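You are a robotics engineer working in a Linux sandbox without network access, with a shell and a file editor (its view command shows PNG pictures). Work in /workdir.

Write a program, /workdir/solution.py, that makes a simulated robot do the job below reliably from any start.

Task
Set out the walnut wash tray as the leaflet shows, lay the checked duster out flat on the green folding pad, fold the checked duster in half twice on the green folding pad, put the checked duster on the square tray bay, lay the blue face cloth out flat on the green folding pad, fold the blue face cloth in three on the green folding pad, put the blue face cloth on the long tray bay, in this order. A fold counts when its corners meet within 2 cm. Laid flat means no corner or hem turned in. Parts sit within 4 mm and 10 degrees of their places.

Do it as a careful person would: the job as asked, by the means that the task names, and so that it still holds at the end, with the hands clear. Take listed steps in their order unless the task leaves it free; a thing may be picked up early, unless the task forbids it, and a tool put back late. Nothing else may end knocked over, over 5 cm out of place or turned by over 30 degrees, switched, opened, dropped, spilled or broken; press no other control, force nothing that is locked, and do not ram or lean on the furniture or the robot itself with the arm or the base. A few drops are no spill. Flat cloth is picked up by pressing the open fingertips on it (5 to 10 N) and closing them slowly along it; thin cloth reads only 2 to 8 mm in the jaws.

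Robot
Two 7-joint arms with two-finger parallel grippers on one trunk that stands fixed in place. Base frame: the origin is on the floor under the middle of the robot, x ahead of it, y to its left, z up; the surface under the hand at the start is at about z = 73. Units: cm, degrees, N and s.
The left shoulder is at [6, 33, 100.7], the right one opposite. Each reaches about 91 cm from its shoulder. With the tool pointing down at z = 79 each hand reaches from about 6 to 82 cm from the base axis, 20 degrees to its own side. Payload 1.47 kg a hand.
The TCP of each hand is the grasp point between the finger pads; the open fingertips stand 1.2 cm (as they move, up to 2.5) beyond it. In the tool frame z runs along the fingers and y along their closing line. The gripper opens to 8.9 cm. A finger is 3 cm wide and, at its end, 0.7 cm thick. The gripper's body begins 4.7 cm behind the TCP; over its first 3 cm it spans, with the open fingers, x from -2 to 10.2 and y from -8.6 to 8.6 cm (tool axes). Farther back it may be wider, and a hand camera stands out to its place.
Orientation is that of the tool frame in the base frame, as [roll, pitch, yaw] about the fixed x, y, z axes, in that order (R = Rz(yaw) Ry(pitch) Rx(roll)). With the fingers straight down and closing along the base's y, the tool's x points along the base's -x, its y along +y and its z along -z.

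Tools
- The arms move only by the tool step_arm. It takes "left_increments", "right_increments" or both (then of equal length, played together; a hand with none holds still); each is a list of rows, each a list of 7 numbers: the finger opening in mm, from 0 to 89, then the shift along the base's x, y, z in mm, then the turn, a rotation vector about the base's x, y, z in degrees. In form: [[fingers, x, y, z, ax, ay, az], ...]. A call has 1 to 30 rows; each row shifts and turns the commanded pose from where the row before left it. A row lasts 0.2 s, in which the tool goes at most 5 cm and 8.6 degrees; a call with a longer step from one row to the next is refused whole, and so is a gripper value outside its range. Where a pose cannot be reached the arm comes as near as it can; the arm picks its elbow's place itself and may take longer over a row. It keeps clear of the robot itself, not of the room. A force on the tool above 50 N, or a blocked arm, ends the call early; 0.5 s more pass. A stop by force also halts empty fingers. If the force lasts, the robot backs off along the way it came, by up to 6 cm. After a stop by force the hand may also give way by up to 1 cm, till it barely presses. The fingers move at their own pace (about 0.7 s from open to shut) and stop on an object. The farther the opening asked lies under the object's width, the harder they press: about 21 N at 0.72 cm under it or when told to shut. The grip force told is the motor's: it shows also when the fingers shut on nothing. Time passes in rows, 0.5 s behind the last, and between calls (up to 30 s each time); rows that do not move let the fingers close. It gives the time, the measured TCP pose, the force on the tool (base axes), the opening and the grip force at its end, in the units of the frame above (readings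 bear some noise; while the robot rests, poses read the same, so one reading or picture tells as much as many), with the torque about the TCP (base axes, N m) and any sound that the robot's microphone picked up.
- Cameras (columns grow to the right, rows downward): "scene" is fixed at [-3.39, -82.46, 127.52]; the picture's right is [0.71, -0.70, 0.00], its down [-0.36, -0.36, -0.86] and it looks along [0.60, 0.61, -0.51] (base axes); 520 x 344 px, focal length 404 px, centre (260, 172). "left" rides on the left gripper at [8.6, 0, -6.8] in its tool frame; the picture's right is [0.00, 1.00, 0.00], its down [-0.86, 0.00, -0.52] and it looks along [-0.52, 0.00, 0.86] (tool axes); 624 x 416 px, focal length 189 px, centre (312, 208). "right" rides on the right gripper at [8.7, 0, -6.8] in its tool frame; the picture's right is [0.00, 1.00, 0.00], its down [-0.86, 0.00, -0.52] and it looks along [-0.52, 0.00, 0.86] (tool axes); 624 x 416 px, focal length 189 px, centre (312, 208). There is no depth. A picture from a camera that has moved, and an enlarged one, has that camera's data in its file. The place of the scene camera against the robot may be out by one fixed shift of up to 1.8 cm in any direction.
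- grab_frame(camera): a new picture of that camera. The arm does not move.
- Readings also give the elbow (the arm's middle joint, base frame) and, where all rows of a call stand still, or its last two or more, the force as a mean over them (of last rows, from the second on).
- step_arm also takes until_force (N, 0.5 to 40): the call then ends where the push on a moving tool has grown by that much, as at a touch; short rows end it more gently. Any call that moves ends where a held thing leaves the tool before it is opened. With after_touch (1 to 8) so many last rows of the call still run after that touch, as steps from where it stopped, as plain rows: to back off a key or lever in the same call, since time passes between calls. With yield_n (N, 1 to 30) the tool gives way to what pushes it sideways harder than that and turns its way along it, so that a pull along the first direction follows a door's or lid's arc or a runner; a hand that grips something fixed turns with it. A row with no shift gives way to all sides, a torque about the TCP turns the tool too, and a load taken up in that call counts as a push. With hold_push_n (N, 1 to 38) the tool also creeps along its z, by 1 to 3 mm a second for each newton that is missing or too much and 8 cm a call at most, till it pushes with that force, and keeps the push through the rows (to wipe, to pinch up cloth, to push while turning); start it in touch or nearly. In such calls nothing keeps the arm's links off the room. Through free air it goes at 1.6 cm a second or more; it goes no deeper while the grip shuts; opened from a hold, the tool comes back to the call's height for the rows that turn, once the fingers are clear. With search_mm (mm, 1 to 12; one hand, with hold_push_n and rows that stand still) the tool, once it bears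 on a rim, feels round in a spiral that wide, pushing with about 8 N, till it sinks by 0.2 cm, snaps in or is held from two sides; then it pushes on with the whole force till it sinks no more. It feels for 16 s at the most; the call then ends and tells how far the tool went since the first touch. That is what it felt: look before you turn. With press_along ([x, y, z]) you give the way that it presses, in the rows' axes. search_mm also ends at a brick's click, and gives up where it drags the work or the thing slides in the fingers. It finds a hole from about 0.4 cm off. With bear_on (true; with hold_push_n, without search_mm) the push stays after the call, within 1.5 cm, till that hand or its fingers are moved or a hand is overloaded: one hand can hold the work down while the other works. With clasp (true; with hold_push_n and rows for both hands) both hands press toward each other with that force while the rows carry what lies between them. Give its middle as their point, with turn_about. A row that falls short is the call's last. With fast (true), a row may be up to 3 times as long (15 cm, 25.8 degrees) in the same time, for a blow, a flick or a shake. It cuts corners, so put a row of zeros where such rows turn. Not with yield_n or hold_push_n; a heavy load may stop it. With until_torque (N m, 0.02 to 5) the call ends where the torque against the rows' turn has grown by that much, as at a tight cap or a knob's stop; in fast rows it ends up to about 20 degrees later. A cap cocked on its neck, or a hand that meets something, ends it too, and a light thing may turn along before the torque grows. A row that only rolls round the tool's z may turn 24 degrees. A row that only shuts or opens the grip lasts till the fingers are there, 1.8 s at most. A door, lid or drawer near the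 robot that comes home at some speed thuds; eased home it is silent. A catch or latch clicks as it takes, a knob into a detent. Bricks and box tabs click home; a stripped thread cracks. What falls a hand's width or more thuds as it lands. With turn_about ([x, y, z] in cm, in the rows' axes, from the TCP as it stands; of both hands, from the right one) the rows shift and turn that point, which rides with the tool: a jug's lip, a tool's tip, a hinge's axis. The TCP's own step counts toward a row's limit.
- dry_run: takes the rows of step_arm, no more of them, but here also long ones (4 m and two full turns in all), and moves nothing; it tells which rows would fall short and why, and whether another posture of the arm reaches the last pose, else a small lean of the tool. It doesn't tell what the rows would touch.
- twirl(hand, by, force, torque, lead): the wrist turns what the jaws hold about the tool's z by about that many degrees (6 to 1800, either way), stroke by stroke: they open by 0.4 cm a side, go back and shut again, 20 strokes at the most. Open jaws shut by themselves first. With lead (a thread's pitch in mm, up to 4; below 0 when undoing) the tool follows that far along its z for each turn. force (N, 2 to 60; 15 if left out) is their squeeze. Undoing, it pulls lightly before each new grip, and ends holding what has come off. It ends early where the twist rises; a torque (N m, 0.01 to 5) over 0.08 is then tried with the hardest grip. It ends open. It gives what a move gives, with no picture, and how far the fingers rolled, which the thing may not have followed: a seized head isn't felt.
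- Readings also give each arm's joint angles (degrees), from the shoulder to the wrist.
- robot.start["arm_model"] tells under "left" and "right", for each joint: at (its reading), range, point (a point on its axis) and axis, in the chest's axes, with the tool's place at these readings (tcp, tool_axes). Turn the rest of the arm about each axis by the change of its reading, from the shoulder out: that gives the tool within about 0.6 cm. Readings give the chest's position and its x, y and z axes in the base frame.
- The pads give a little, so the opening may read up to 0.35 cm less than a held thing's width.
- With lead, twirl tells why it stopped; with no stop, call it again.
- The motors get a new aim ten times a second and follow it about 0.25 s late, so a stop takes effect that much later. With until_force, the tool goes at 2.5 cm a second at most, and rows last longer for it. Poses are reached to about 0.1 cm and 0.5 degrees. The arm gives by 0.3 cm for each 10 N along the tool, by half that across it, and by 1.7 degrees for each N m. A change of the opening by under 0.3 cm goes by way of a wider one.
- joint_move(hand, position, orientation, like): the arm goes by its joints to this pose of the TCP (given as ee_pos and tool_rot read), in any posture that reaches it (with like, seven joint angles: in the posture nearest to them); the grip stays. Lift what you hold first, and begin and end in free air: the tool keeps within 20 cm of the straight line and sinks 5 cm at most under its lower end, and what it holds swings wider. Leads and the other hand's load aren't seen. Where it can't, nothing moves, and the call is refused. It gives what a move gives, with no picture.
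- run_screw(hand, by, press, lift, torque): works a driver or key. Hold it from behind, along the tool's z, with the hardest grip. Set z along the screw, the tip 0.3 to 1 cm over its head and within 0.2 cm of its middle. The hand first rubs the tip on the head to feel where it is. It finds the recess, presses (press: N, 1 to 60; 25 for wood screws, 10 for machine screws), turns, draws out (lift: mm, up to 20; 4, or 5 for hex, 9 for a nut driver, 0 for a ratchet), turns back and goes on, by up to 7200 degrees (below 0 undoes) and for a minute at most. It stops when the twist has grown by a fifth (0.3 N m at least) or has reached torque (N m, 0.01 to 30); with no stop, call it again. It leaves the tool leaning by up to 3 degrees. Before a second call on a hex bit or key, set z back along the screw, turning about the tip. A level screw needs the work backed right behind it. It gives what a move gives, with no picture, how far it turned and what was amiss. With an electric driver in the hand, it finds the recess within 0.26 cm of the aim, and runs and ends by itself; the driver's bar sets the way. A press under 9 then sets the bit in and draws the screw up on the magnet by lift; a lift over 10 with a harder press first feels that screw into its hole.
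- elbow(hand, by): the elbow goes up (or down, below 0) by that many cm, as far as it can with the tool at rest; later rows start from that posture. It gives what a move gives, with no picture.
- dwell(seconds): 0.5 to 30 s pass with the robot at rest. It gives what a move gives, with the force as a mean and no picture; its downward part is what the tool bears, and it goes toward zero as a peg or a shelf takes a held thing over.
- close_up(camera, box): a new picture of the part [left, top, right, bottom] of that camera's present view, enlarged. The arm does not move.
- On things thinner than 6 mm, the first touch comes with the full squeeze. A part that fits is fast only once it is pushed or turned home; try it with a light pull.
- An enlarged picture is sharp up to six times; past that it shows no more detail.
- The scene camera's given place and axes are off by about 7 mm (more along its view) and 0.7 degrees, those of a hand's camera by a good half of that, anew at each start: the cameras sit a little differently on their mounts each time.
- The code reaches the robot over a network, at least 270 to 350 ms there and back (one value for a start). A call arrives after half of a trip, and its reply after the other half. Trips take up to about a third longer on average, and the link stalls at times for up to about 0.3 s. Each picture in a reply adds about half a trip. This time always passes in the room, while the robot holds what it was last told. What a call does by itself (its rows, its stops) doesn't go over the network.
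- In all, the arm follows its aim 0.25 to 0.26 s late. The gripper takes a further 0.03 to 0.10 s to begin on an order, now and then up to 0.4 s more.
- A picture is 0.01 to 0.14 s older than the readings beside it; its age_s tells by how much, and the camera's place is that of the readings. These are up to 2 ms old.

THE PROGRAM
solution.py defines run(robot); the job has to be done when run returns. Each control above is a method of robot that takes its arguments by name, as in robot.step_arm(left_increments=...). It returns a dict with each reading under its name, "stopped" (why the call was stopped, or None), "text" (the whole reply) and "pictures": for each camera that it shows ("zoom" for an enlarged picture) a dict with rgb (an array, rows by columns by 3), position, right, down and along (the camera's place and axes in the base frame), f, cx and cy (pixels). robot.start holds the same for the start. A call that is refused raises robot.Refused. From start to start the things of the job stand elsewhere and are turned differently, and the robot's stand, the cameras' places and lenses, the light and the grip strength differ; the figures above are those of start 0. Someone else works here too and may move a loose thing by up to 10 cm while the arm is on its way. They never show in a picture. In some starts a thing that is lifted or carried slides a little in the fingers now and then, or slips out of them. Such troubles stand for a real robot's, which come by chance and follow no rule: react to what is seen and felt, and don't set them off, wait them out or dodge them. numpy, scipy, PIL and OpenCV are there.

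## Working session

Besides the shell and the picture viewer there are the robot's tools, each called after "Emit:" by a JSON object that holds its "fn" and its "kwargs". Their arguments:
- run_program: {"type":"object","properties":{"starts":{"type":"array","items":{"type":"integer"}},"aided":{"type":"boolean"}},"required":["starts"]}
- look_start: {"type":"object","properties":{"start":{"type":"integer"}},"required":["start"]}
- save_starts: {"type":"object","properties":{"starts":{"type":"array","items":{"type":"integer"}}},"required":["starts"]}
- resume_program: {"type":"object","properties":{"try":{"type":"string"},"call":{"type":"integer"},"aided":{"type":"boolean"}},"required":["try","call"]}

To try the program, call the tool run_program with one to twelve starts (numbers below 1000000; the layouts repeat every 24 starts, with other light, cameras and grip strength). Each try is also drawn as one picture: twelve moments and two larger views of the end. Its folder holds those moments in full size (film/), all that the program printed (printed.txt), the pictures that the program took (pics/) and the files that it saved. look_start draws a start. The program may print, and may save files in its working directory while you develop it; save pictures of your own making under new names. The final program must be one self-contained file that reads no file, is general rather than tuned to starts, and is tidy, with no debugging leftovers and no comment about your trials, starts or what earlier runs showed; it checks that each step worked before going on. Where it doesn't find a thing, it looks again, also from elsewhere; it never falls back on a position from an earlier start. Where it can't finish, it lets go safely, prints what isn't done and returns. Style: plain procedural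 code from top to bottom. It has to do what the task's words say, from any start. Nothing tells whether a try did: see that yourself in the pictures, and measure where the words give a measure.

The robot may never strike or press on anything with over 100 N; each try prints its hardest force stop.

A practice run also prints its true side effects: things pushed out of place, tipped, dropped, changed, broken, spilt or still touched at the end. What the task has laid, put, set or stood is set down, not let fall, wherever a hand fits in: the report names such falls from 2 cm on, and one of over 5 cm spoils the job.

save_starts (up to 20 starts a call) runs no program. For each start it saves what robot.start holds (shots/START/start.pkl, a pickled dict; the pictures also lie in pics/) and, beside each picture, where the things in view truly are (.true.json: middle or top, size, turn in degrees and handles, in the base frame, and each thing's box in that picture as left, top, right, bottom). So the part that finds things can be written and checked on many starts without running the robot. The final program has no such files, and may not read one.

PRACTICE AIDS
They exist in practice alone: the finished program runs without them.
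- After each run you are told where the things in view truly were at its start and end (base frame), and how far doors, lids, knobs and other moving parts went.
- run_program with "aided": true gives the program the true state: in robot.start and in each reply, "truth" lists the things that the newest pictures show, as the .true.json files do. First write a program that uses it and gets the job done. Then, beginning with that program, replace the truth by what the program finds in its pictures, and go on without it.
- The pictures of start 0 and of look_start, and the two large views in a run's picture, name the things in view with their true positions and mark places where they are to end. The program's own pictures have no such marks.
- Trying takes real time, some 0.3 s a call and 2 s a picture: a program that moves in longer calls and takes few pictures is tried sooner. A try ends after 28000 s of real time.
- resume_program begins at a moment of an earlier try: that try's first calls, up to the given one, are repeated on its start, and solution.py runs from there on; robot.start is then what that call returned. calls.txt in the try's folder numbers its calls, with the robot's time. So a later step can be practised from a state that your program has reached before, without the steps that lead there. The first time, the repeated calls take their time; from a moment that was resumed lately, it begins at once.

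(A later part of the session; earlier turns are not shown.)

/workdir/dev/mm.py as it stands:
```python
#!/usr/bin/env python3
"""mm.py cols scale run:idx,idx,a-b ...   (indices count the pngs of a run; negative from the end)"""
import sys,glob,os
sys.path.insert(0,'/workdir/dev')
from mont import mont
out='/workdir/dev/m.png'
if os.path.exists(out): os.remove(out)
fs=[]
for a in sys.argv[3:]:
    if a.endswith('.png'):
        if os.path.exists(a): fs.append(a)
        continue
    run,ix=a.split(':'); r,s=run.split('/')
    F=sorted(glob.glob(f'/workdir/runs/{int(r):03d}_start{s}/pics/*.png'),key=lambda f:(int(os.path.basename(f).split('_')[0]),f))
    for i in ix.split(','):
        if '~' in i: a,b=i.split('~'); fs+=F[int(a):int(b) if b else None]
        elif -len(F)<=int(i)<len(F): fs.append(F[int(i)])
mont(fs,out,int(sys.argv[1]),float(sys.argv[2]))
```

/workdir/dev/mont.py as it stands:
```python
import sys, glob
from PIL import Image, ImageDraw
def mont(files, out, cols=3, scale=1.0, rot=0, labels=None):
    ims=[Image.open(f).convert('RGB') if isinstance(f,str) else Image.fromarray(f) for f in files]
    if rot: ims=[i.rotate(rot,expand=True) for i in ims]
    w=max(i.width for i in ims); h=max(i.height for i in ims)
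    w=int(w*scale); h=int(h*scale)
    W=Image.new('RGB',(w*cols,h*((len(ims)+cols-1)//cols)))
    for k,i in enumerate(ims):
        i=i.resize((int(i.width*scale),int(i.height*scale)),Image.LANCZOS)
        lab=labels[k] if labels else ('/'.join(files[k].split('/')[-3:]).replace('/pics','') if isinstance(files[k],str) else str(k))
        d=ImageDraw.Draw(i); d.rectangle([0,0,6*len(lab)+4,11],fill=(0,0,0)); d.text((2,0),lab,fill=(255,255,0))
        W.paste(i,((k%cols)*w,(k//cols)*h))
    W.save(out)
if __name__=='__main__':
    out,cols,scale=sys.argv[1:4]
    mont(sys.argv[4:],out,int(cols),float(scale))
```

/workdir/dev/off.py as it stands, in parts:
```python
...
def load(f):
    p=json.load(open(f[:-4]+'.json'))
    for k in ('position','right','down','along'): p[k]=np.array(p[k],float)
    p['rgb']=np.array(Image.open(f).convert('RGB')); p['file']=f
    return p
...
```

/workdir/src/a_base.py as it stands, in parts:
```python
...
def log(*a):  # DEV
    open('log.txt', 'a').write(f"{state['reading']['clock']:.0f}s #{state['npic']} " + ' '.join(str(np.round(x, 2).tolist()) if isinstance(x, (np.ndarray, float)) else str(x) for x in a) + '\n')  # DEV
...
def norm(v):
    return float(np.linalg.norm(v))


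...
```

```bash
cd /workdir; cat dev/lay.py | head -20; python3 - <<'E'
import json,glob,numpy as np
for s in range(24):
    T={}
    for f in glob.glob(f'shots/{s}/**/*.true.json',recursive=True):
        d=json.load(open(f))
        for t in (d if isinstance(d,list) else d.get('things',d.get('truth',[]))): T[t['name']]=t
    k=[n for n in T if 'pad' in n]
    if s==0: print([T[x] for x in k], [T[x] for x in T if 'cloth' in x or 'duster' in x])
    try:
        t=T[k[0]]; c=np.array(t.get('centre') or t.get('top')); n=c[:2]+[-11.5,-45]
        print(s,c[:2].round(1), round(float(np.linalg.norm(n-[6,33])),1),end=' | ')
    except Exception as e: print(s,'?',end=' | ')
E
```

```text
import json,glob,numpy as np,cv2,pickle
from PIL import Image
COL={'white soap dish':(255,255,255),'lilac guest soap':(200,150,220),'teal tooth mug':(0,160,170),'green shampoo bottle':(0,220,0),'orange shower gel bottle':(255,140,0),'pink lotion bottle':(255,110,160)}
def things(n):
    T={}
    for f in glob.glob(f'/workdir/shots/{n}/pics/*.true.json'):
        for t in json.load(open(f))['things']: T[t['name']]=t
    return T
if __name__=='__main__':
  W=np.zeros((6*230,4*390,3),np.uint8)+60
  for n in range(24):
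    T=things(n); ox,oy=(n%4)*390,(n//4)*230
    def px(p): return (int(ox+(55-p[1])*3),int(oy+(92-p[0])*3))
    for k,t in T.items():
        if 'corners' in t:
            cv2.polylines(W,[np.array([px(c) for c in t['corners']])],True,(255,0,0) if 'dust' in k else (60,120,255),1); continue
        c=t.get('centre',t.get('top')); s=t['size']
        if 'bottle' in k or 'mug' in k: cv2.circle(W,px(c),int(s[0]*1.5),COL[k],-1); continue
        a=np.radians(t['yaw']); u=np.array([np.cos(a),np.sin(a)]); v=np.array([-u[1],u[0]])
        q=np.array([px(np.array(c[:2])+i*u*s[0]/2+j*v*s[1]/2) for i,j in ((1,1),(1,-1),(-1,-1),(-1,1))])
[{'name': 'green folding pad', 'top': [50.5, -11.5, 73.3], 'size': [34.0, 34.0], 'yaw': 90.0}] [{'name': 'checked duster', 'centre': [43.1, 19.0, 74.8], 'corners': [[34.4, 12.9, 73.1], [45.2, 12.2, 74.3], [48.0, 27.3, 75.3], [39.5, 26.9, 73.8]], 'top_z': 78.8, 'box': [286, 80, 394, 182]}, {'name': 'blue face cloth', 'centre': [63.1, 24.0, 75.3], 'corners': [[58.1, 17.8, 73.3], [66.7, 18.0, 75.2], [65.8, 32.5, 73.9], [60.3, 32.2, 74.6]], 'top_z': 78.9, 'box': [326, 208, 398, 259]}]
0 [ 50.5 -11.5] 95.4 | 1 [50.5 -1.5] 86.1 | 2 [40.5  8.5] 73.2 | 3 [45.5 -6.5] 89.0 | 4 [45.5 -1.5] 84.3 | 5 [40.5 -1.5] 82.8 | 6 [40.5 -6.5] 87.6 | 7 [45.5  3.5] 79.6 | 8 [45.5  3.5] 79.6 | 9 [40.5 -6.5] 87.6 | 10 [45.5  8.5] 74.9 | 11 [40.5  8.5] 73.2 | 12 [50.5 -1.5] 86.1 | 13 [50.5 -1.5] 86.1 | 14 [50.5 -1.5] 86.1 | 15 [50.5  8.5] 76.9 | 16 [40.5  8.5] 73.2 | 17 [45.5 -6.5] 89.0 | 18 [45.5  3.5] 79.6 | 19 [45.5  3.5] 79.6 | 20 [45.5 -6.5] 89.0 | 21 [40.5 -1.5] 82.8 | 22 [50.5  3.5] 81.5 | 23 [40.5 -1.5] 82.8 | 
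```

```bash
cd /workdir; python3 dev/mm.py 4 0.6 15/0:24,25 15/1:32,33 15/4:20,21,22 15/6:24,25 15/10:32,33,34
```

```text
(no output)
```

View /workdir/dev/m.png

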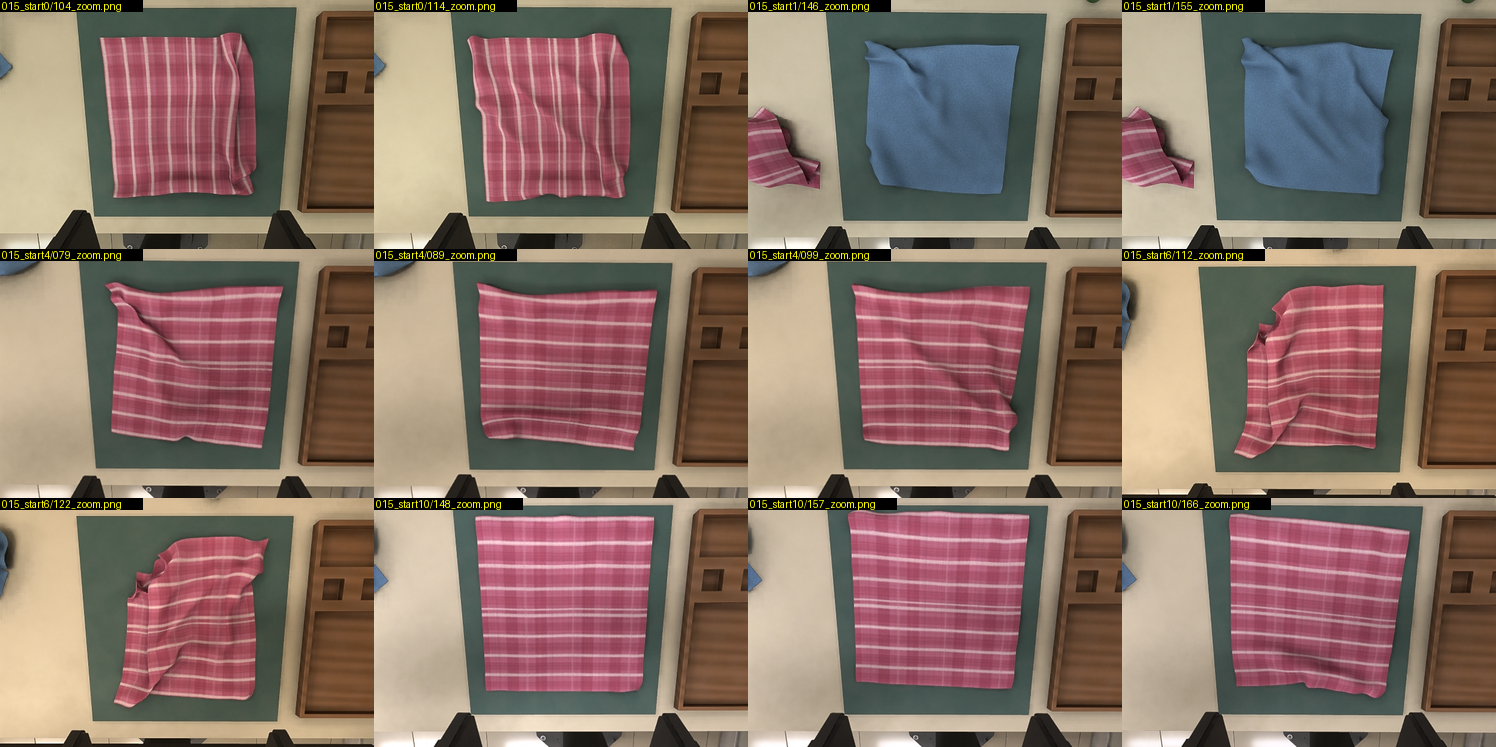

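```bash
cd /workdir; python3 - <<'E'
import pickle,re,numpy as np,glob
first=True
for s in (0,1,3,4,6,7,10):
    R=pickle.load(open(f'runs/015_start{s}/log.pkl','rb'))
    C=open(f'runs/015_start{s}/calls.txt').read().split('\n')
    if first: print(C[:3], len(C),len(R))
    prev=None
    for i,r in enumerate(R):
        if 'left_ee_pos' not in r: continue
        if prev is not None and r['left_ee_pos'][2]<77.5 and r['right_ee_pos'][2]<77.5 and prev['left_width']>3 and prev['right_width']>3 and r['left_width']<1.5:
            if first: print(r['text']); first=False
            nxt=next(x for x in R[i+1:] if 'left_ee_pos' in x)
            print(s,i,'dt',round(r['clock']-prev['clock'],1),*[f"| {h[0]} z{prev[h+'_ee_pos'][2]:.2f}>{r[h+'_ee_pos'][2]:.2f} d{np.round(np.subtract(r[h+'_ee_pos'],prev[h+'_ee_pos'])[:2],1)} F{np.round(r[h+'_wrist_force'])} w{r[h+'_width']}>{nxt[h+'_width']}" for h in ('left','right')])
        prev=r
E
```

```text
['1 2.7 s step_arm', '2 10.3 s step_arm', '3 11.9 s step_arm'] 174 174
clock: 189.2
left_ee_pos: [43.73, -4.11, 75.99]
left_tool_rot: [179.7, 0.7, 87.5]
left_wrist_force: [1.2, -0.1, 7.1]
left_mean force: [1.0, -0.3, 6.85]
left_wrist_torque: [-0.09, -0.02, 0.01]
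left_width: 0.3
left_grasp_force: 8.3
left_joint angles: [-93.9, -39.2, 135.5, 113.0, 40.4, 43.6, 105.0]
left_elbow: [11.08, 12.13, 120.83]
right_ee_pos: [42.47, -25.21, 75.99]
right_tool_rot: [-179.5, 0.3, -92.7]
right_wrist_force: [1.7, -1.3, 5.8]
right_mean force: [0.9, -1.27, 6.77]
right_wrist_torque: [-0.01, -0.1, -0.03]
right_width: 0.25
right_grasp_force: 20.6
right_joint angles: [-50.7, 15.5, 58.1, 148.3, -30.3, 26.1, 126.7]
right_elbow: [15.87, -38.53, 128.34]
left joints allow a turn about the tool's z of: [300.0, -80.0]
right joints allow a turn about the tool's z of: [60.0, -330.0]
chest position: [-0.01, 0.0, 100.71]
chest axes: [[1.0, 0.0, 0.0001], [0.0, 1.0, 0.0], [-0.0001, 0.0, 1.0]]
0 73 dt 8.3 | l z76.34>75.99 d[ 0.2 -0.2] F[ 1. -0.  7.] w0.3>0.29 | r z76.24>75.99 d[ 0.2 -0.1] F[ 2. -1.  6.] w0.25>0.25
0 84 dt 8.4 | l z76.55>76.00 d[ 0.1 -0.3] F[ 0. -2.  6.] w0.33>0.28 | r z76.61>75.89 d[0.  0.1] F[-1. -0.  7.] w0.0>0.0
0 92 dt 8.4 | l z76.17>75.93 d[ 0.1 -0.5] F[-1. -3.  7.] w0.28>0.28 | r z76.50>75.97 d[ 0.  -0.1] F[-0. -3.  6.] w0.66>0.24
0 104 dt 8.6 | l z76.81>75.94 d[0.1 0.1] F[-0.  4.  7.] w0.3>0.29 | r z76.54>75.94 d[0.  0.3] F[0. 4. 8.] w1.23>1.21
0 113 dt 4.5 | l z102.09>76.46 d[19.  12.2] F[-0. -0.  0.] w0.0>0.0 | r z103.74>76.64 d[20.8 21.3] F[-1.  0. -0.] w0.0>0.0
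0 119 dt 4.4 | l z102.11>76.32 d[-3. 12.] F[-0. -0.  1.] w0.0>0.0 | r z104.43>76.39 d[-0.6 21.6] F[ 1.  0. -0.] w0.05>0.05
0 126 dt 8.7 | l z76.67>75.94 d[-0.2 -0.3] F[-5.  1.  7.] w0.32>0.27 | r z76.88>76.09 d[-0.2  0.4] F[-3.  2.  8.] w0.23>0.19
0 135 dt 4.2 | l z101.99>76.62 d[-2.3 11.4] F[ 0.  0. -0.] w0.0>0.0 | r z103.75>76.89 d[ 0.2 21.2] F[-1. -0.  0.] w0.02>0.02
0 141 dt 4.4 | l z102.22>76.53 d[18.9 12.3] F[1. 0. 0.] w0.0>0.0 | r z103.70>76.37 d[23.  21.9] F[-0.  0. -0.] w0.01>0.01
0 149 dt 8.3 | l z76.66>76.10 d[0.4 0.1] F[-1.  5.  8.] w0.68>0.26 | r z76.38>75.97 d[ 0.1 -0. ] F[0. 1. 6.] w0.62>0.25
0 160 dt 8.2 | l z76.74>76.17 d[ 0.2 -0.3] F[1. 0. 8.] w0.65>0.25 | r z76.80>76.25 d[0.1 0.4] F[1. 0. 7.] w0.21>0.21
0 170 dt 8.2 | l z76.90>76.35 d[ 0.  -0.5] F[-2. -0.  7.] w0.28>0.24 | r z77.06>76.27 d[0.  0.5] F[0. 1. 8.] w0.35>0.0
1 73 dt 4.0 | l z76.36>75.94 d[ 0.3 -0.1] F[ 4. -0.  6.] w0.75>0.27 | r z76.55>75.97 d[0.3 0.1] F[ 2. -0.  7.] w0.22>0.22
1 120 dt 8.3 | l z76.46>75.91 d[0.1 0.1] F[2. 4. 7.] w0.27>0.27 | r z76.61>75.96 d[0.2 0. ] F[ 1. -2.  8.] w0.03>0.03
1 164 dt 4.7 | l z76.70>76.11 d[0.3 0.1] F[-0.  4.  6.] w1.11>1.11 | r z76.87>76.16 d[ 0.  -0.1] F[ 0. -0.  6.] w0.33>0.33
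3 63 dt 8.7 | l z76.57>75.93 d[-0. -0.] F[-4. -0.  8.] w0.27>0.27 | r z76.41>75.91 d[0.1 0. ] F[-0. -0.  6.] w0.23>0.23
3 72 dt 5.0 | l z102.34>76.57 d[18.8 10.9] F[ 0.  0. -0.] w0.0>0.0 | r z104.08>76.62 d[16.1 23.2] F[-1. -0. -0.] w0.0>0.0
3 78 dt 4.7 | l z102.05>76.42 d[-1.4  9.9] F[ 1. -0. -0.] w0.01>0.01 | r z104.15>76.52 d[-0.5 21.2] F[0. 0. 0.] w0.01>0.01
3 85 dt 8.7 | l z76.83>75.91 d[ 0.3 -0.1] F[ 4. -0.  6.] w0.2>0.2 | r z76.67>75.95 d[0.3 0.2] F[3. 3. 8.] w0.28>0.28
3 94 dt 4.5 | l z102.03>76.45 d[-2.7 10. ] F[-0. -0.  0.] w0.0>0.0 | r z104.04>76.47 d[-5.4 22.5] F[-1. -1.  0.] w0.01>0.01
3 100 dt 4.4 | l z101.98>76.04 d[16.4  8.6] F[ 0. -1. -0.] w0.0>0.0 | r z103.67>76.69 d[12.2 20.2] F[-0. -1. -0.] w0.01>0.01
3 107 dt 8.8 | l z76.40>75.92 d[-0.1 -0.1] F[-4.  0.  8.] w0.56>0.25 | r z76.45>75.92 d[-0.   0.1] F[-4. -0.  7.] w0.21>0.21
3 116 dt 4.5 | l z102.03>76.85 d[19.6 10.5] F[ 0. -1.  0.] w0.0>0.0 | r z103.96>76.60 d[16.9 23.3] F[0. 1. 4.] w0.0>0.0
3 122 dt 5.2 | l z102.12>76.60 d[ 0.6 12.4] F[-1.  0.  0.] w0.02>0.02 | r z103.86>76.58 d[-2.  23.4] F[ 0. -0.  0.] w0.0>0.0
3 129 dt 6.1 | l z76.11>75.90 d[ 0.2 -0.1] F[ 3. -0.  8.] w0.22>0.22 | r z76.54>75.92 d[0.2 0.2] F[0. 1. 9.] w0.23>0.23
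3 138 dt 4.7 | l z101.78>76.44 d[-4.1 10.1] F[0. 1. 1.] w0.0>0.0 | r z103.80>76.29 d[-5.4 21.9] F[ 1. -1. -0.] w0.0>0.0
3 144 dt 4.6 | l z101.98>76.48 d[16.   9.7] F[1. 0. 1.] w0.0>0.0 | r z103.80>76.41 d[13.3 20.9] F[-1. -0.  0.] w0.0>0.0
3 151 dt 3.9 | l z76.51>75.93 d[-0.2 -0.1] F[-3.  1.  6.] w0.23>0.23 | r z76.83>75.91 d[-0.1  0.1] F[-6. -0.  8.] w0.26>0.26
3 160 dt 4.6 | l z102.63>76.17 d[19.3 11. ] F[ 0.  0. -0.] w0.01>0.01 | r z103.83>76.68 d[17.4 23.4] F[-1.  0.  3.] w0.0>0.0
3 168 dt 8.1 | l z76.71>76.06 d[ 0.2 -0.1] F[-0. -1.  7.] w0.25>0.25 | r z76.48>75.93 d[ 0.1 -0.1] F[0. 0. 6.] w0.24>0.24
4 63 dt 8.3 | l z76.45>75.96 d[ 0.1 -0.2] F[-0. -1.  7.] w0.91>0.25 | r z76.53>75.91 d[0.1 0. ] F[-0. -0.  5.] w0.01>0.01
4 71 dt 8.3 | l z76.70>75.94 d[0.2 0.1] F[2. 2. 6.] w0.29>0.29 | r z76.71>75.90 d[0.  0.1] F[ 0. -1.  6.] w0.01>0.01
4 78 dt 8.3 | l z76.56>75.94 d[ 0. -0.] F[-2. -0.  8.] w0.29>0.29 | r z76.67>75.97 d[0.1 0.1] F[-2. -0.  7.] w0.27>0.27
4 87 dt 4.3 | l z102.10>76.54 d[-3.  11.2] F[ 0.  0. -0.] w0.0>0.0 | r z103.84>76.66 d[-5.2 20.5] F[ 0.  0. -0.] w0.02>0.02
4 95 dt 12.7 | l z76.44>75.96 d[ 0.1 -0.2] F[0. 1. 7.] w0.69>0.24 | r z76.44>75.95 d[0.1 0.1] F[ 1. -1.  7.] w0.24>0.24
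4 106 dt 8.9 | l z76.76>76.22 d[ 0.3 -0.2] F[1. 1. 7.] w0.8>0.0 | r z77.01>76.27 d[0.4 0.4] F[ 2. -1.  7.] w0.22>0.22
6 78 dt 8.9 | l z76.71>75.93 d[ 0.2 -0.3] F[ 0. -2.  7.] w0.25>0.25 | r z76.30>75.94 d[ 0.2 -0. ] F[-0. -3.  9.] w0.29>0.29
6 90 dt 8.5 | l z76.44>75.87 d[ 0.1 -0.1] F[-0.  1.  9.] w0.0>0.0 | r z76.52>75.96 d[0.1 0.3] F[-0.  3.  7.] w0.25>0.25
6 132 dt 4.6 | l z102.07>76.57 d[22.4  8.2] F[ 0. -1. -0.] w0.0>0.0 | r z103.80>77.10 d[19.4 21.5] F[1. 3. 8.] w0.0>0.0
6 138 dt 4.6 | l z102.21>76.28 d[-0.1 10.2] F[ 0. -0.  1.] w0.02>0.02 | r z103.92>76.26 d[-4.  20.7] F[0. 0. 1.] w0.0>0.0
6 146 dt 8.6 | l z76.44>75.97 d[ 0.2 -0.1] F[-0. -0.  8.] w0.29>0.23 | r z76.50>76.01 d[0.1 0. ] F[ 1. -2.  8.] w0.76>0.24
6 157 dt 3.6 | l z76.82>76.16 d[ 0.1 -0.3] F[-0.  1.  7.] w0.22>0.22 | r z76.48>76.28 d[0.1 0.3] F[-1. -1.  9.] w0.29>0.24
6 167 dt 8.4 | l z76.92>76.34 d[ 0.  -0.3] F[ 0. -0.  7.] w0.25>0.25 | r z77.23>76.23 d[0.2 0.4] F[1. 1. 9.] w0.0>0.0
7 81 dt 3.5 | l z76.37>75.93 d[ 0.2 -0.2] F[-0.  0.  2.] w0.24>0.24 | r z76.59>76.21 d[0.3 0.2] F[1. 1. 3.] w0.38>0.32
7 93 dt 9.0 | l z76.59>75.95 d[0.2 0.1] F[-1.  4.  7.] w0.27>0.27 | r z76.81>75.99 d[-0.1  0.1] F[-1.  1.  8.] w0.24>0.24
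7 102 dt 4.5 | l z101.88>76.49 d[-3.8  9.5] F[1. 0. 0.] w0.0>0.0 | r z104.57>75.99 d[-5.5 24.6] F[ 0.  1. -1.] w0.0>0.0
7 108 dt 4.5 | l z101.86>76.24 d[15.1 12.1] F[ 0.  0. -1.] w0.0>0.0 | r z104.19>76.87 d[16.7 24.5] F[ 0.  0. -0.] w0.02>0.02
7 116 dt 8.3 | l z76.80>75.95 d[ 0.1 -0.4] F[-1. -2.  7.] w0.26>0.22 | r z76.38>75.94 d[0.2 0.1] F[ 1. -2.  7.] w0.29>0.24
7 126 dt 4.5 | l z102.28>76.33 d[-3.6 10.4] F[ 0. -0.  1.] w0.0>0.0 | r z103.88>76.52 d[-5.7 22. ] F[-1.  0.  0.] w0.02>0.02
7 132 dt 4.5 | l z101.95>76.18 d[13.3 10.5] F[ 0.  1. -0.] w0.0>0.0 | r z104.13>76.66 d[13.  22.7] F[ 0. -0. -0.] w0.0>0.0
7 140 dt 8.0 | l z76.44>75.97 d[ 0.2 -0.1] F[1. 1. 9.] w0.2>0.2 | r z76.63>75.92 d[-0.1  0.3] F[-1.  3.  6.] w0.27>0.27
7 149 dt 4.2 | l z102.26>76.64 d[-3.7 10.4] F[0. 0. 0.] w0.0>0.0 | r z103.87>76.59 d[-5.5 22.6] F[1. 0. 0.] w0.0>0.0
7 155 dt 4.2 | l z101.89>76.46 d[16.6  8.5] F[-1.  0.  1.] w0.02>0.02 | r z104.31>76.22 d[11.9 21. ] F[-0.  0.  0.] w0.0>0.0
7 163 dt 8.4 | l z76.27>75.91 d[ 0.1 -0.5] F[-2. -3.  7.] w0.28>0.28 | r z76.54>75.94 d[0. 0.] F[ 1. -1.  7.] w0.17>0.16
7 175 dt 4.5 | l z76.35>75.93 d[ 0.1 -0.1] F[0. 0. 6.] w0.24>0.24 | r z76.49>75.88 d[0.1 0.1] F[ 0. -0.  6.] w0.0>0.0
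10 66 dt 8.3 | l z76.55>75.98 d[ 0.1 -0.1] F[-1.  1.  8.] w0.27>0.27 | r z76.54>76.10 d[0.  0.4] F[-1.  3.  8.] w0.98>0.26
10 76 dt 8.3 | l z76.60>75.91 d[-0.  -0.2] F[-2. -1.  7.] w0.23>0.23 | r z76.79>75.94 d[-0.2  0.1] F[-3.  1.  7.] w0.28>0.28
10 85 dt 4.3 | l z102.21>76.55 d[20.4 11.7] F[ 1. -1. -0.] w0.01>0.01 | r z103.94>76.96 d[17.2 22.2] F[-0.  2.  4.] w0.01>0.01
10 91 dt 5.0 | l z102.07>76.45 d[-1.3 11.3] F[-1.  0. -0.] w0.0>0.0 | r z104.18>76.78 d[-5.4 21.5] F[-0.  0.  0.] w0.0>0.0
10 98 dt 4.0 | l z76.40>75.92 d[ 0.4 -0.1] F[4. 0. 5.] w0.25>0.25 | r z76.56>75.97 d[0.4 0.1] F[4. 1. 7.] w1.0>0.23
10 107 dt 4.5 | l z102.04>77.02 d[-4.7  9.5] F[-1. -6. 14.] w0.02>0.02 | r z104.03>76.25 d[-6.9 20.7] F[0. 0. 0.] w0.0>0.0
10 113 dt 4.6 | l z102.07>76.39 d[18.1 11.4] F[-0.  0.  0.] w0.01>0.01 | r z103.88>76.61 d[16.5 21. ] F[ 0. -0. -0.] w0.01>0.01
10 120 dt 8.3 | l z76.42>75.94 d[-0.  -0.1] F[-4. -0.  6.] w0.82>0.25 | r z76.66>75.88 d[0.1 0.1] F[-3. -1.  8.] w0.0>0.0
10 127 dt 5.4 | l z76.50>76.22 d[-0.  -0.1] F[ 1. -1.  0.] w0.0>0.0 | r z76.38>75.97 d[0.4 0.2] F[ 1. -0.  1.] w0.35>0.35
10 135 dt 8.5 | l z76.57>75.91 d[-0.1 -0.1] F[-4.  0.  7.] w0.24>0.24 | r z76.35>75.94 d[-0.1  0.2] F[-5.  0.  5.] w0.28>0.28
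10 144 dt 4.5 | l z102.08>77.12 d[20.7 11.9] F[-1.  1. 12.] w0.01>0.01 | r z103.83>77.07 d[18.  21.3] F[-1.  3.  8.] w0.0>0.0
10 150 dt 4.5 | l z102.13>76.54 d[-2.7 11.8] F[ 1. -1.  0.] w0.02>0.02 | r z103.99>76.65 d[-5.1 22.1] F[ 0. -0. -0.] w0.0>0.0
10 158 dt 4.0 | l z76.36>75.95 d[ 0. -0.] F[0. 1. 7.] w0.23>0.23 | r z76.60>75.92 d[-0.   0.2] F[-2.  0.  7.] w0.23>0.23
10 169 dt 8.2 | l z76.62>76.27 d[ 0.3 -0.2] F[1. 0. 7.] w0.24>0.24 | r z76.70>76.21 d[0.2 0.3] F[1. 1. 9.] w0.28>0.28
10 179 dt 3.1 | l z76.91>76.30 d[ 0.3 -0.3] F[ 2. -0.  8.] w1.25>1.25 | r z76.84>76.37 d[0.2 0.3] F[ 0. -2.  7.] w0.53>0.53
```

```bash
cd /workdir; grep -E "LOOK|TRUE" runs/015_start6/log.txt | tail -4 | cut -c1-200;  grep -E "LOOK|TRUE" runs/015_start10/log.txt | tail -4 | cut -c1-200; python3 dev/mm.py 4 0.6 15/6:38~46 15/10:40~47
```

```text
434s #41 LOOK area 385 sides [13.4, 28.4, 14.1, 27.6] gaps [0.7, 0.3, 0.6, 0.2] mid [1.6, -1.1] K [(16, 6, 81, 0.9), (-12, 5, 111, 2.6), (-13, -8, 88, 0.5), (16, -7, 91, 0.7)]
434s #41 TRUE [[-11.2, 4.9, 1.2], [-12.5, -7.6, 0.5], [15.8, -7.5, 0.1], [15.3, 6.0, 1.0]] top 2.1
467s #44 LOOK area 230 sides [13.8, 13.7, 18.3, 19.2] gaps [0.9, 0.4, 0.1, 4.4] mid [8.7, 0.9] K [(16, 8, 134, 4.4), (12, 10, 126, 3.9), (0, -7, 91, 0.4), (14, -7, 91, 0.5), (19, -1, 44, 3.8)]
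467s #44 TRUE [[2.4, 6.7, 2.1], [0.3, -6.9, 0.2], [14.2, -6.6, 0.1], [13.1, 9.0, 1.0]] top 5.0
462s #43 LOOK area 389 sides [13.9, 27.6, 13.9, 28.2] gaps [0.2, 0.0, 0.2, 0.3] mid [-0.1, -1.3] K [(14, 5, 91, 0.5), (-14, 5, 91, 0.4), (-14, -9, 89, 0.5), (14, -8, 93, 0.7)]
462s #43 TRUE [[-13.8, 5.4, 1.0], [-13.7, -8.4, 0.1], [13.6, -8.4, 0.2], [14.1, 5.4, 0.1]] top 1.0
492s #46 LOOK area 252 sides [17.5, 21.0, 14.7, 13.6] gaps [0.1, 2.6, 1.0, 0.2] mid [8.0, -2.0] K [(14, 6, 98, 1.5), (0, 7, 86, 0.7), (1, -7, 116, 2.0), (15, -13, 90, 2.3)]
492s #46 TRUE [[0.3, 6.8, 1.2], [0.8, -6.9, 1.4], [13.6, -12.0, 1.7], [13.9, 6.3, 0.1]] top 4.0
```

View /workdir/dev/m.png

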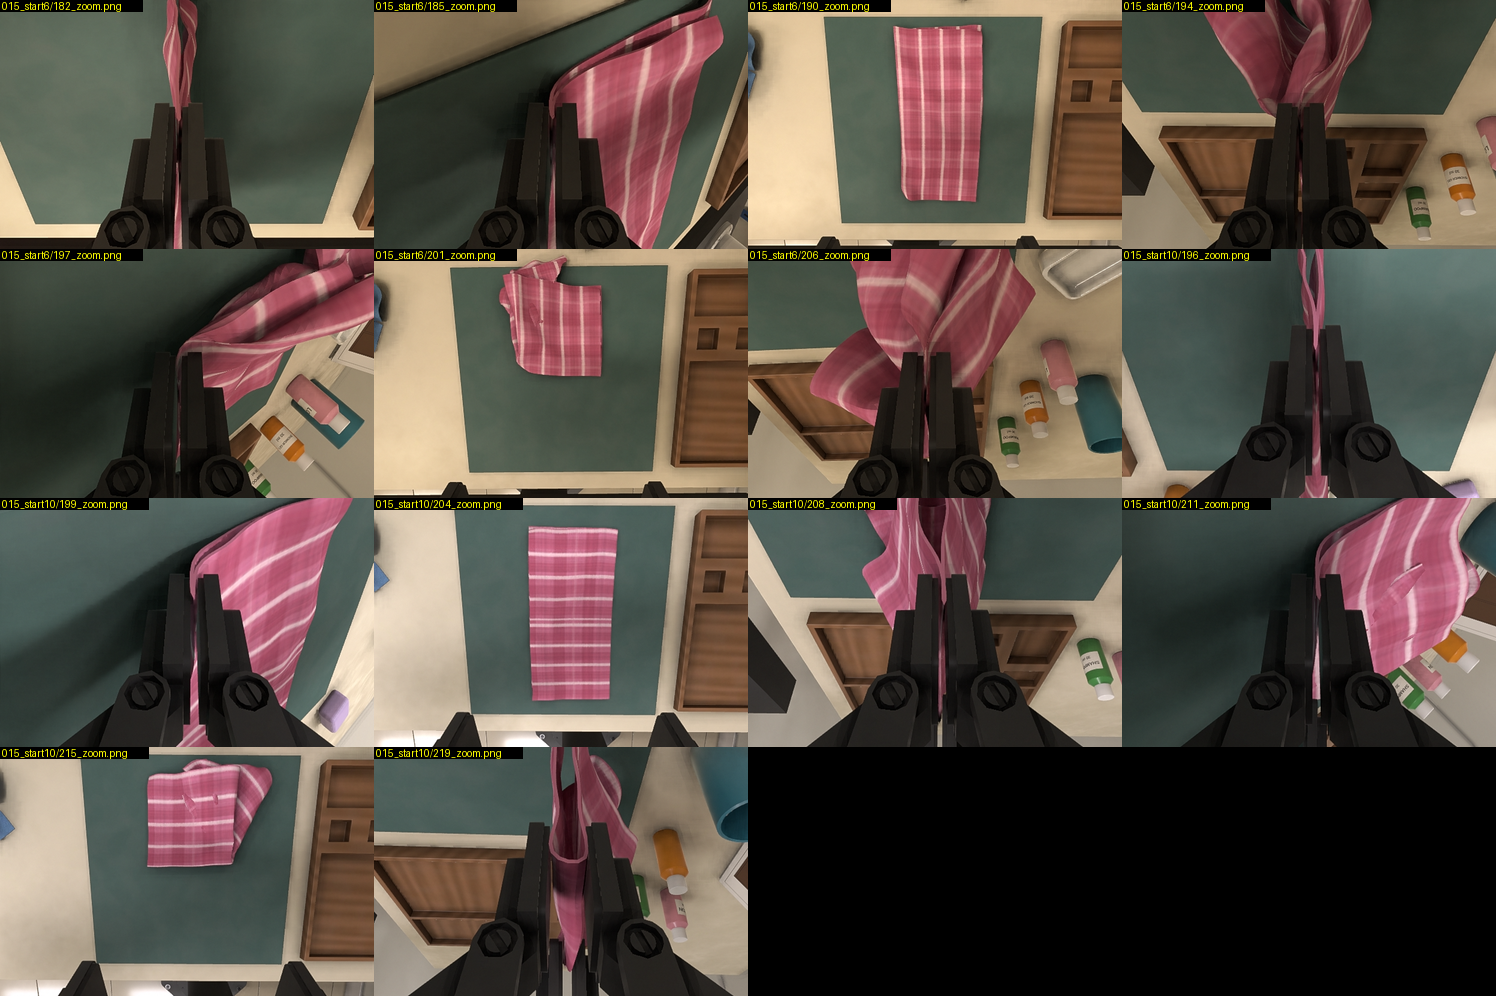

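```bash
cd /workdir; cp -r src src_v15; cat dev/mock.py; grep -n "BAY\|def placed" -A1 src/b_tray.py | head -20; sed -n '/^def free_the_hands/,$p' src/b_tray.py
```

```text
import sys,pickle,numpy as np,os,traceback
sys.path.insert(0,'/workdir'); os.chdir('/tmp')
import solution as s
from scipy.spatial.transform import Rotation as R
s.log=lambda *a:0; s.tell=lambda *a:0; s.peek=lambda *a:0
class Robot:
    class Refused(Exception): pass
    def __init__(r):
        r.start=pickle.load(open('/workdir/shots/0/start.pkl','rb')); r.r={k:v for k,v in r.start.items() if k not in('pictures','truth')}; r.notes={}; r.t=0
    def note(r,k,v,worst=max):
        key=(r.tag,k); r.notes[key]=worst(r.notes.get(key,v),v)
    def step_arm(r,left_increments=None,right_increments=None,**o):
        rows={'left':left_increments,'right':right_increments}; n=len(left_increments or right_increments); assert 0<n<=30
        r.r=dict(r.r)
        for i in range(n):
            F={}
            for h in s.HANDS:
                if rows[h]:
                    w=np.array(rows[h][i]); assert np.isfinite(w).all() and np.linalg.norm(w[1:4])<=50 and np.linalg.norm(w[4:])<=8.6
                    r.r[h+'_ee_pos']=(np.array(r.r[h+'_ee_pos'])+w[1:4]/10).tolist()
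                    r.r[h+'_tool_rot']=(R.from_rotvec(w[4:],degrees=True)*R.from_euler('xyz',r.r[h+'_tool_rot'],degrees=True)).as_euler('xyz',degrees=True).tolist()
                    r.r[h+'_width']=max(w[0]/10,0.2)
                M=R.from_euler('xyz',r.r[h+'_tool_rot'],degrees=True).as_matrix(); p=np.array(r.r[h+'_ee_pos']); F[h]=p,M
                f=M[:,2]; lean=s.unit(f[:2])*np.degrees(np.arccos(min(1,-f[2]))); T=R.from_rotvec([-lean[1],lean[0],0],degrees=True).as_matrix()@M@s.FINGERS_DOWN
                att=np.r_[s.nearest_turn(s.heading(T[:,0]),s.state['attitude'][h][0],360),lean]
                st=s.stretch(h,p,att)
                if st>63.2: r.note(h[0]+'far',round(st,1))
                if st<18.3: r.note(h[0]+'near',round(st,1),min)
                d=abs(s.nearest_turn(att[0]-s.bearing(h,p)-180,0,360))
                if d>170: r.note(h[0]+'wrist',round(d))
                if r.pts is not None:
                    c=s.clearance(p,att,r.r[h+'_width'],r.pts)
                    if c<1.0: r.note(h[0]+'clear',round(c,1),min)
                low=min((p+M@[x,y,z])[2] for x,y,z in ((11,2.5,-6.6),(11,-2.5,-6.6),(-6,2,-8.3),(-6,-2,-8.3),(0,6.5,-3.7),(0,-6.5,-3.7)))
                if low<74.7: r.note(h[0]+'low',round(low,1),min)
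                if np.linalg.norm(lean)>48 and p[2]<80: r.note(h[0]+'lean',round(np.linalg.norm(lean)))
                F[h]=p,M,att
            pl,Ml,_=F['left']; G=np.array([pl+Ml@[x,y,z] for x,y,z in [(x,y,z) for x in(-6,0,11) for y in(-2,2) for z in(-8.3,-12)]+[(x,y,z) for x in(-3.3,3.3) for y in(-5.3,0,5.3) for z in (-4.7,-12,-20)]])
            c=s.clearance(F['right'][0],F['right'][2],r.r['right_width'],G)
            if c<2.5: r.note('hands',(round(float(c),1),F['left'][0].round().tolist(),F['left'][2].round().tolist(),F['right'][0].round().tolist(),F['right'][2].round().tolist()),min)
        r.t+=0.2*n+0.9
        return dict(r.r,text='ok',stopped=None,pictures={})
def rect(c,a,b,turn=0):
    return s.placed(np.r_[c,turn],s.rectangle(-a/2,a/2,-b/2,b/2,0.1)[0])
for P in ((50.5,-11.5),(45.5,-6.5),(40.5,-1.5),(50.5,-1.5),(40.5,8.5),(45.5,3.5)):
    r=Robot(); r.tag='start'; r.pts=None; s.begin(r); P=np.array(P); S=s.state
    S.update(pad=np.r_[P,0],tray=np.r_[P+[0,-36],0],heaps=[],leaflet=np.array([P+[31,-25],P+[31,20]]),flip={'left':0,'right':0})
    S['parts']={k:np.r_[P+[0,-36]+v.place,90] for k,v in s.PARTS.items()}
    s.move({h:s.park(h) for h in s.HANDS}); r.notes={}; r.pts=s.obstacles('tray'); W=s.work_place(); D,B=s.DUSTER,s.FACE_CLOTH
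    s.close_up=lambda *a:None; s.picture=lambda h:None
    def low(h,c,d):
        top=s.place(s.OTHER[h]); s.move({h:s.goal(top+[0,8*s.SIDE[h],-33],s.OUTWARD[h],s.inward(h,70),0)}); return 36
    s.take_lowest_point=low
    def do(tag,f,*a):
        o=s.outline; s.outline=lambda *a:None; s.look_at(D,P); s.outline=o
        r.tag=tag; t=r.t
        try: f(*a)
        except Exception: print(tag,traceback.format_exc()[-400:])
        r.tag='look'; s.move({h:s.goal(s.at(s.place(h),max(s.place(h)[2],84))) for h in s.HANDS})
    e=np.array([max(P[0]-12,33),P[1]]); tri=np.array([e+[0,-18],e+[18,0],e+[0,18]])
    s.outline=lambda *a: np.vstack([np.linspace(p,q,int(10*s.norm(q-p)),endpoint=False) for p,q in zip(tri,np.roll(tri,-1,0))])
    do('heap',s.lay_from_heap,D,rect(P+[-8,26],14,15,20))
    for k in range(4):
        L=rect(W,27,27,8); do('relay%d'%k,s.lay_again,D,L,*s.hems(s.quadrangle(L))[k])
    print(P,s.best_hem(D,L,s.AHEAD)[1].round(1),s.fits(L,27,27,1))
    for k in (1,-1): do('smooth%d'%k,s.smooth,rect(W,26,28),k*s.AHEAD,1.9,3.5)
    do('F1',s.fold_in_half,D,rect(W,28,28,3)); a=s.inward_fold()[0]; y=(W+a*np.clip(-2-W@a,4,10)-5*a)
    do('F2',s.fold_in_half_again,D,rect(y,28,14))
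    do('sq',s.put_in_square_bay,D,rect([P[0]+7,y[1]],14,14))
    do('Z',s.fold_in_three,B,rect(W,26,26,3))
    do('long',s.put_in_long_bay,B,rect(W+8.7*a,26,9))
    do('anyhow',s.put_down_anyhow)
    T={}
    for (t,k),v in r.notes.items(): T.setdefault(t,[]).append(f'{k}={v}')
    for t,v in T.items(): print('  ',t,*v)
20:SQUARE_BAY, LONG_BAY = (-14.9, 2.5, -2.4, 14.98), (-14.9, 14.9, -14.96, -3.18)
21:RECESSES = (SQUARE_BAY, LONG_BAY, (9.12, 14.92, 5.78, 14.98), (9.12, 14.92, -2.38, 3.38),
22-            (4.22, 7.42, 10.84, 14.04), (4.22, 7.42, 4.68, 7.88), (4.22, 7.42, -1.5, 1.7))
--
27:def placed(pose, points):
28-    """Points given in the frame of a pose (x, y, turn), in the base frame."""
def free_the_hands():
    """After a mishap: sets what is still held down on the pad, and lifts the hands clear."""
    try:
        if 'held' in state and jaws(state['held'][0]) > 1:
            hand, name, offset, _ = state['held']
            if not on_pad(place(hand) - offset):
                z = place(hand)[2] + 4
                move({hand: goal(at(place(hand), z)), 'step': 1.5}, {hand: goal(at(free_place(name) + offset[:2], z)), 'step': 2})
            set_down()
    except Trouble:
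        pass
    if 'held' in state:
        hand, name, offset, _ = state.pop('held')
        state['parts'][name] = np.r_[(place(hand) - offset)[:2], 0]
    for hand in HANDS:
        if place(hand)[2] < 86:
            move({hand: goal(grip=min(10 * jaws(hand) + 13, 89)), 'rows': 3}, {hand: goal(at(place(hand), 88)), 'step': 2})


def on_pad(point):
    return max(abs(point[:2] - state['pad'][:2])) < PAD_HALF - 4


def fetch(name, pose):
    """Brings the part to the pad; or first its neighbour, if that leaves the fingers no room."""
    room, hand, *grip = plan_fetch(name, pose)
    gaps = {other: norm(state['parts'][other][:2] - pose[:2]) for other in state['loose']
            if other != name and other in state['parts'] and not on_pad(state['parts'][other])}
    if room < 0.3 and gaps and min(gaps.values()) < 10:
        name = min(gaps, key=gaps.get)
        room, hand, *grip = plan_fetch(name, find_part(name)[1])
    take(hand, name, *grip)
    carry(free_place(name), PAD_Z, 0)
    set_down()


def set_out_part(name):
    """The part is fetched to the pad, where it can be measured and taken exactly, and from there goes into the tray."""
    for _ in range(10):
        try:
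            pic, pose = find_part(name)
            if level_under(name, pose[:2]) > PAD_Z and sits(name, pic, pose):
                state['loose'].remove(name)
                return
            if on_pad(pose):
                set_in(name, pose)
            else:
                fetch(name, pose)
        except Trouble as trouble:
            log('TROUBLE', trouble)  # DEV
            free_the_hands()
    raise Trouble('the %s is not in its place' % name)


def set_out_tray():
    state.update(parts={}, heaps=[], loose=list(PARTS))
    find_tray()
    find_leaflet()
    pad = state['pad'][:2]
    survey('right', pad + [21, -23], 108)
    survey('left', pad + [21, 13], 108)
    pic = picture('left')
    for cloth in CLOTH_SIZE:
        mask = cloth_mask(pic, cloth)
        if mask is not None:
            state['heaps'].append([at(p, 75) for p in on_plane(pic, all_pixels(pic)[::4, ::4][mask[::4, ::4]], 75)])
    log('survey', [(k.split()[0], (v[:2] - truth(k)[:2]).round(1).tolist()) for k, v in state['parts'].items()])  # DEV
    for name in PARTS:
        set_out_part(name)
```

```bash
cd /workdir; sed -n '/^def clearance/,/^$/p' src/b_tray.py; sed -n 1,26p src/b_tray.py; sed -n '/^def obstacles/,/^$/p' src/b_tray.py
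```

```text
def clearance(point, attitude, opening, points):
    """The least distance of the points from fingers, knuckles, body and camera."""
    local = (points - point) @ tool_axes(attitude)
    local[:, 1] = abs(local[:, 1])
    half, tip = opening / 2, finger_reach(opening)
    boxes = np.array([[-1.5, 0, tip - 1.1, 1.5, half + 0.75, tip], [-1.5, 0, tip - 5, 1.5, half + 1.7, tip - 1.1],
                      [-1.5, 0, -9, 1.5, half + 3.4, tip - 5], [-0.8, 0, -9, 0.8, 5.3 + 0.8 * half, tip - 6.2],
                      [-3.3, 0, -20, 3.3, 5.3, -4.7], [6.8, 0, -11, 11, 2.5, -6.6], [-6, 0, -12.5, 0, 2, -8.3]])
    outside = np.maximum(boxes[:, None, :3] - local, local - boxes[:, None, 3:])
    return (np.linalg.norm(outside.clip(0), axis=2) + outside.max(2).clip(max=0)).min()



# ---------------------------------------------------------------- the tray and its parts

# rim: height of the outline that is seen from above; hold: height of the fingertips when it is set in;
# place: in the tray's frame, as the leaflet shows it; floor: the level it stands on there.
Part = namedtuple('Part', 'length width height rim hold place floor red blue')
DISH, SOAP = 'white soap dish', 'lilac guest soap'
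PARTS = {
    DISH: Part(9.0, 5.6, 2.4, 2.2, 1.4, (11.97, 10.36), 73.6, (-0.04, 0.1), (-0.125, 0.02)),
    SOAP: Part(7.0, 4.0, 2.4, 1.9, 1.35, (11.97, 10.36), 74.8, (0.06, 0.24), (0.07, 0.3)),
    'teal tooth mug': Part(5.5, 5.5, 8.5, 8.5, 4.6, (12.04, 0.48), 73.6, (-4, -0.3), (-0.06, 0.2)),
    'pink lotion bottle': Part(3.0, 3.0, 7.2, 5.3, 2.6, (5.77, 0.05), 73.6, (0.14, 1.0), (-0.11, 0.1)),
    'orange shower gel bottle': Part(3.0, 3.0, 7.2, 5.3, 2.6, (5.77, 6.23), 73.6, (0.3, 0.9), (-4, -0.7)),
    'green shampoo bottle': Part(3.0, 3.0, 7.2, 5.3, 2.6, (5.77, 12.39), 73.6, (-1.2, -0.25), (-1.4, -0.33)),
}
TRAY_TOP = 74.8
TRAY_HALF = 15.8
RECESS_DEPTH = 1.2
SQUARE_BAY, LONG_BAY = (-14.9, 2.5, -2.4, 14.98), (-14.9, 14.9, -14.96, -3.18)
RECESSES = (SQUARE_BAY, LONG_BAY, (9.12, 14.92, 5.78, 14.98), (9.12, 14.92, -2.38, 3.38),
            (4.22, 7.42, 10.84, 14.04), (4.22, 7.42, 4.68, 7.88), (4.22, 7.42, -1.5, 1.7))
LOOK_Z = 96.0
PECKS = [(0, 0), (0, 0)] + [((0.08 + k / 70) * math.cos(2.4 * k), (0.08 + k / 70) * math.sin(2.4 * k)) for k in range(12)]


def obstacles(*left_out):
    """Points on the leaflet, the tray's edge, the heaps of cloth and the parts."""
    points = [at(foot + [0.48 * rise, 0], TABLE_Z + rise) for rise in range(0, 28, 2) for foot in np.linspace(*state['leaflet'], 24)]
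    if 'tray' not in left_out:
        points += [at(p, TRAY_TOP) for p in placed(state['tray'], rectangle(*[-TRAY_HALF, TRAY_HALF] * 2, 1)[0])]
    for name, pose in state['parts'].items():
        part = PARTS[name]
        ring = [part.width / 2 * direction(angle) for angle in range(0, 360, 20)] if part.length == part.width \
            else rectangle(-part.length / 2, part.length / 2, -part.width / 2, part.width / 2, 0.7)[0]
        if name not in left_out:
            points += [at(p, level_under(name, pose[:2]) + z) for p in placed(pose, ring) for z in np.arange(part.height, 0, -1.5)]
    return np.vstack([points, *state['heaps']])
```

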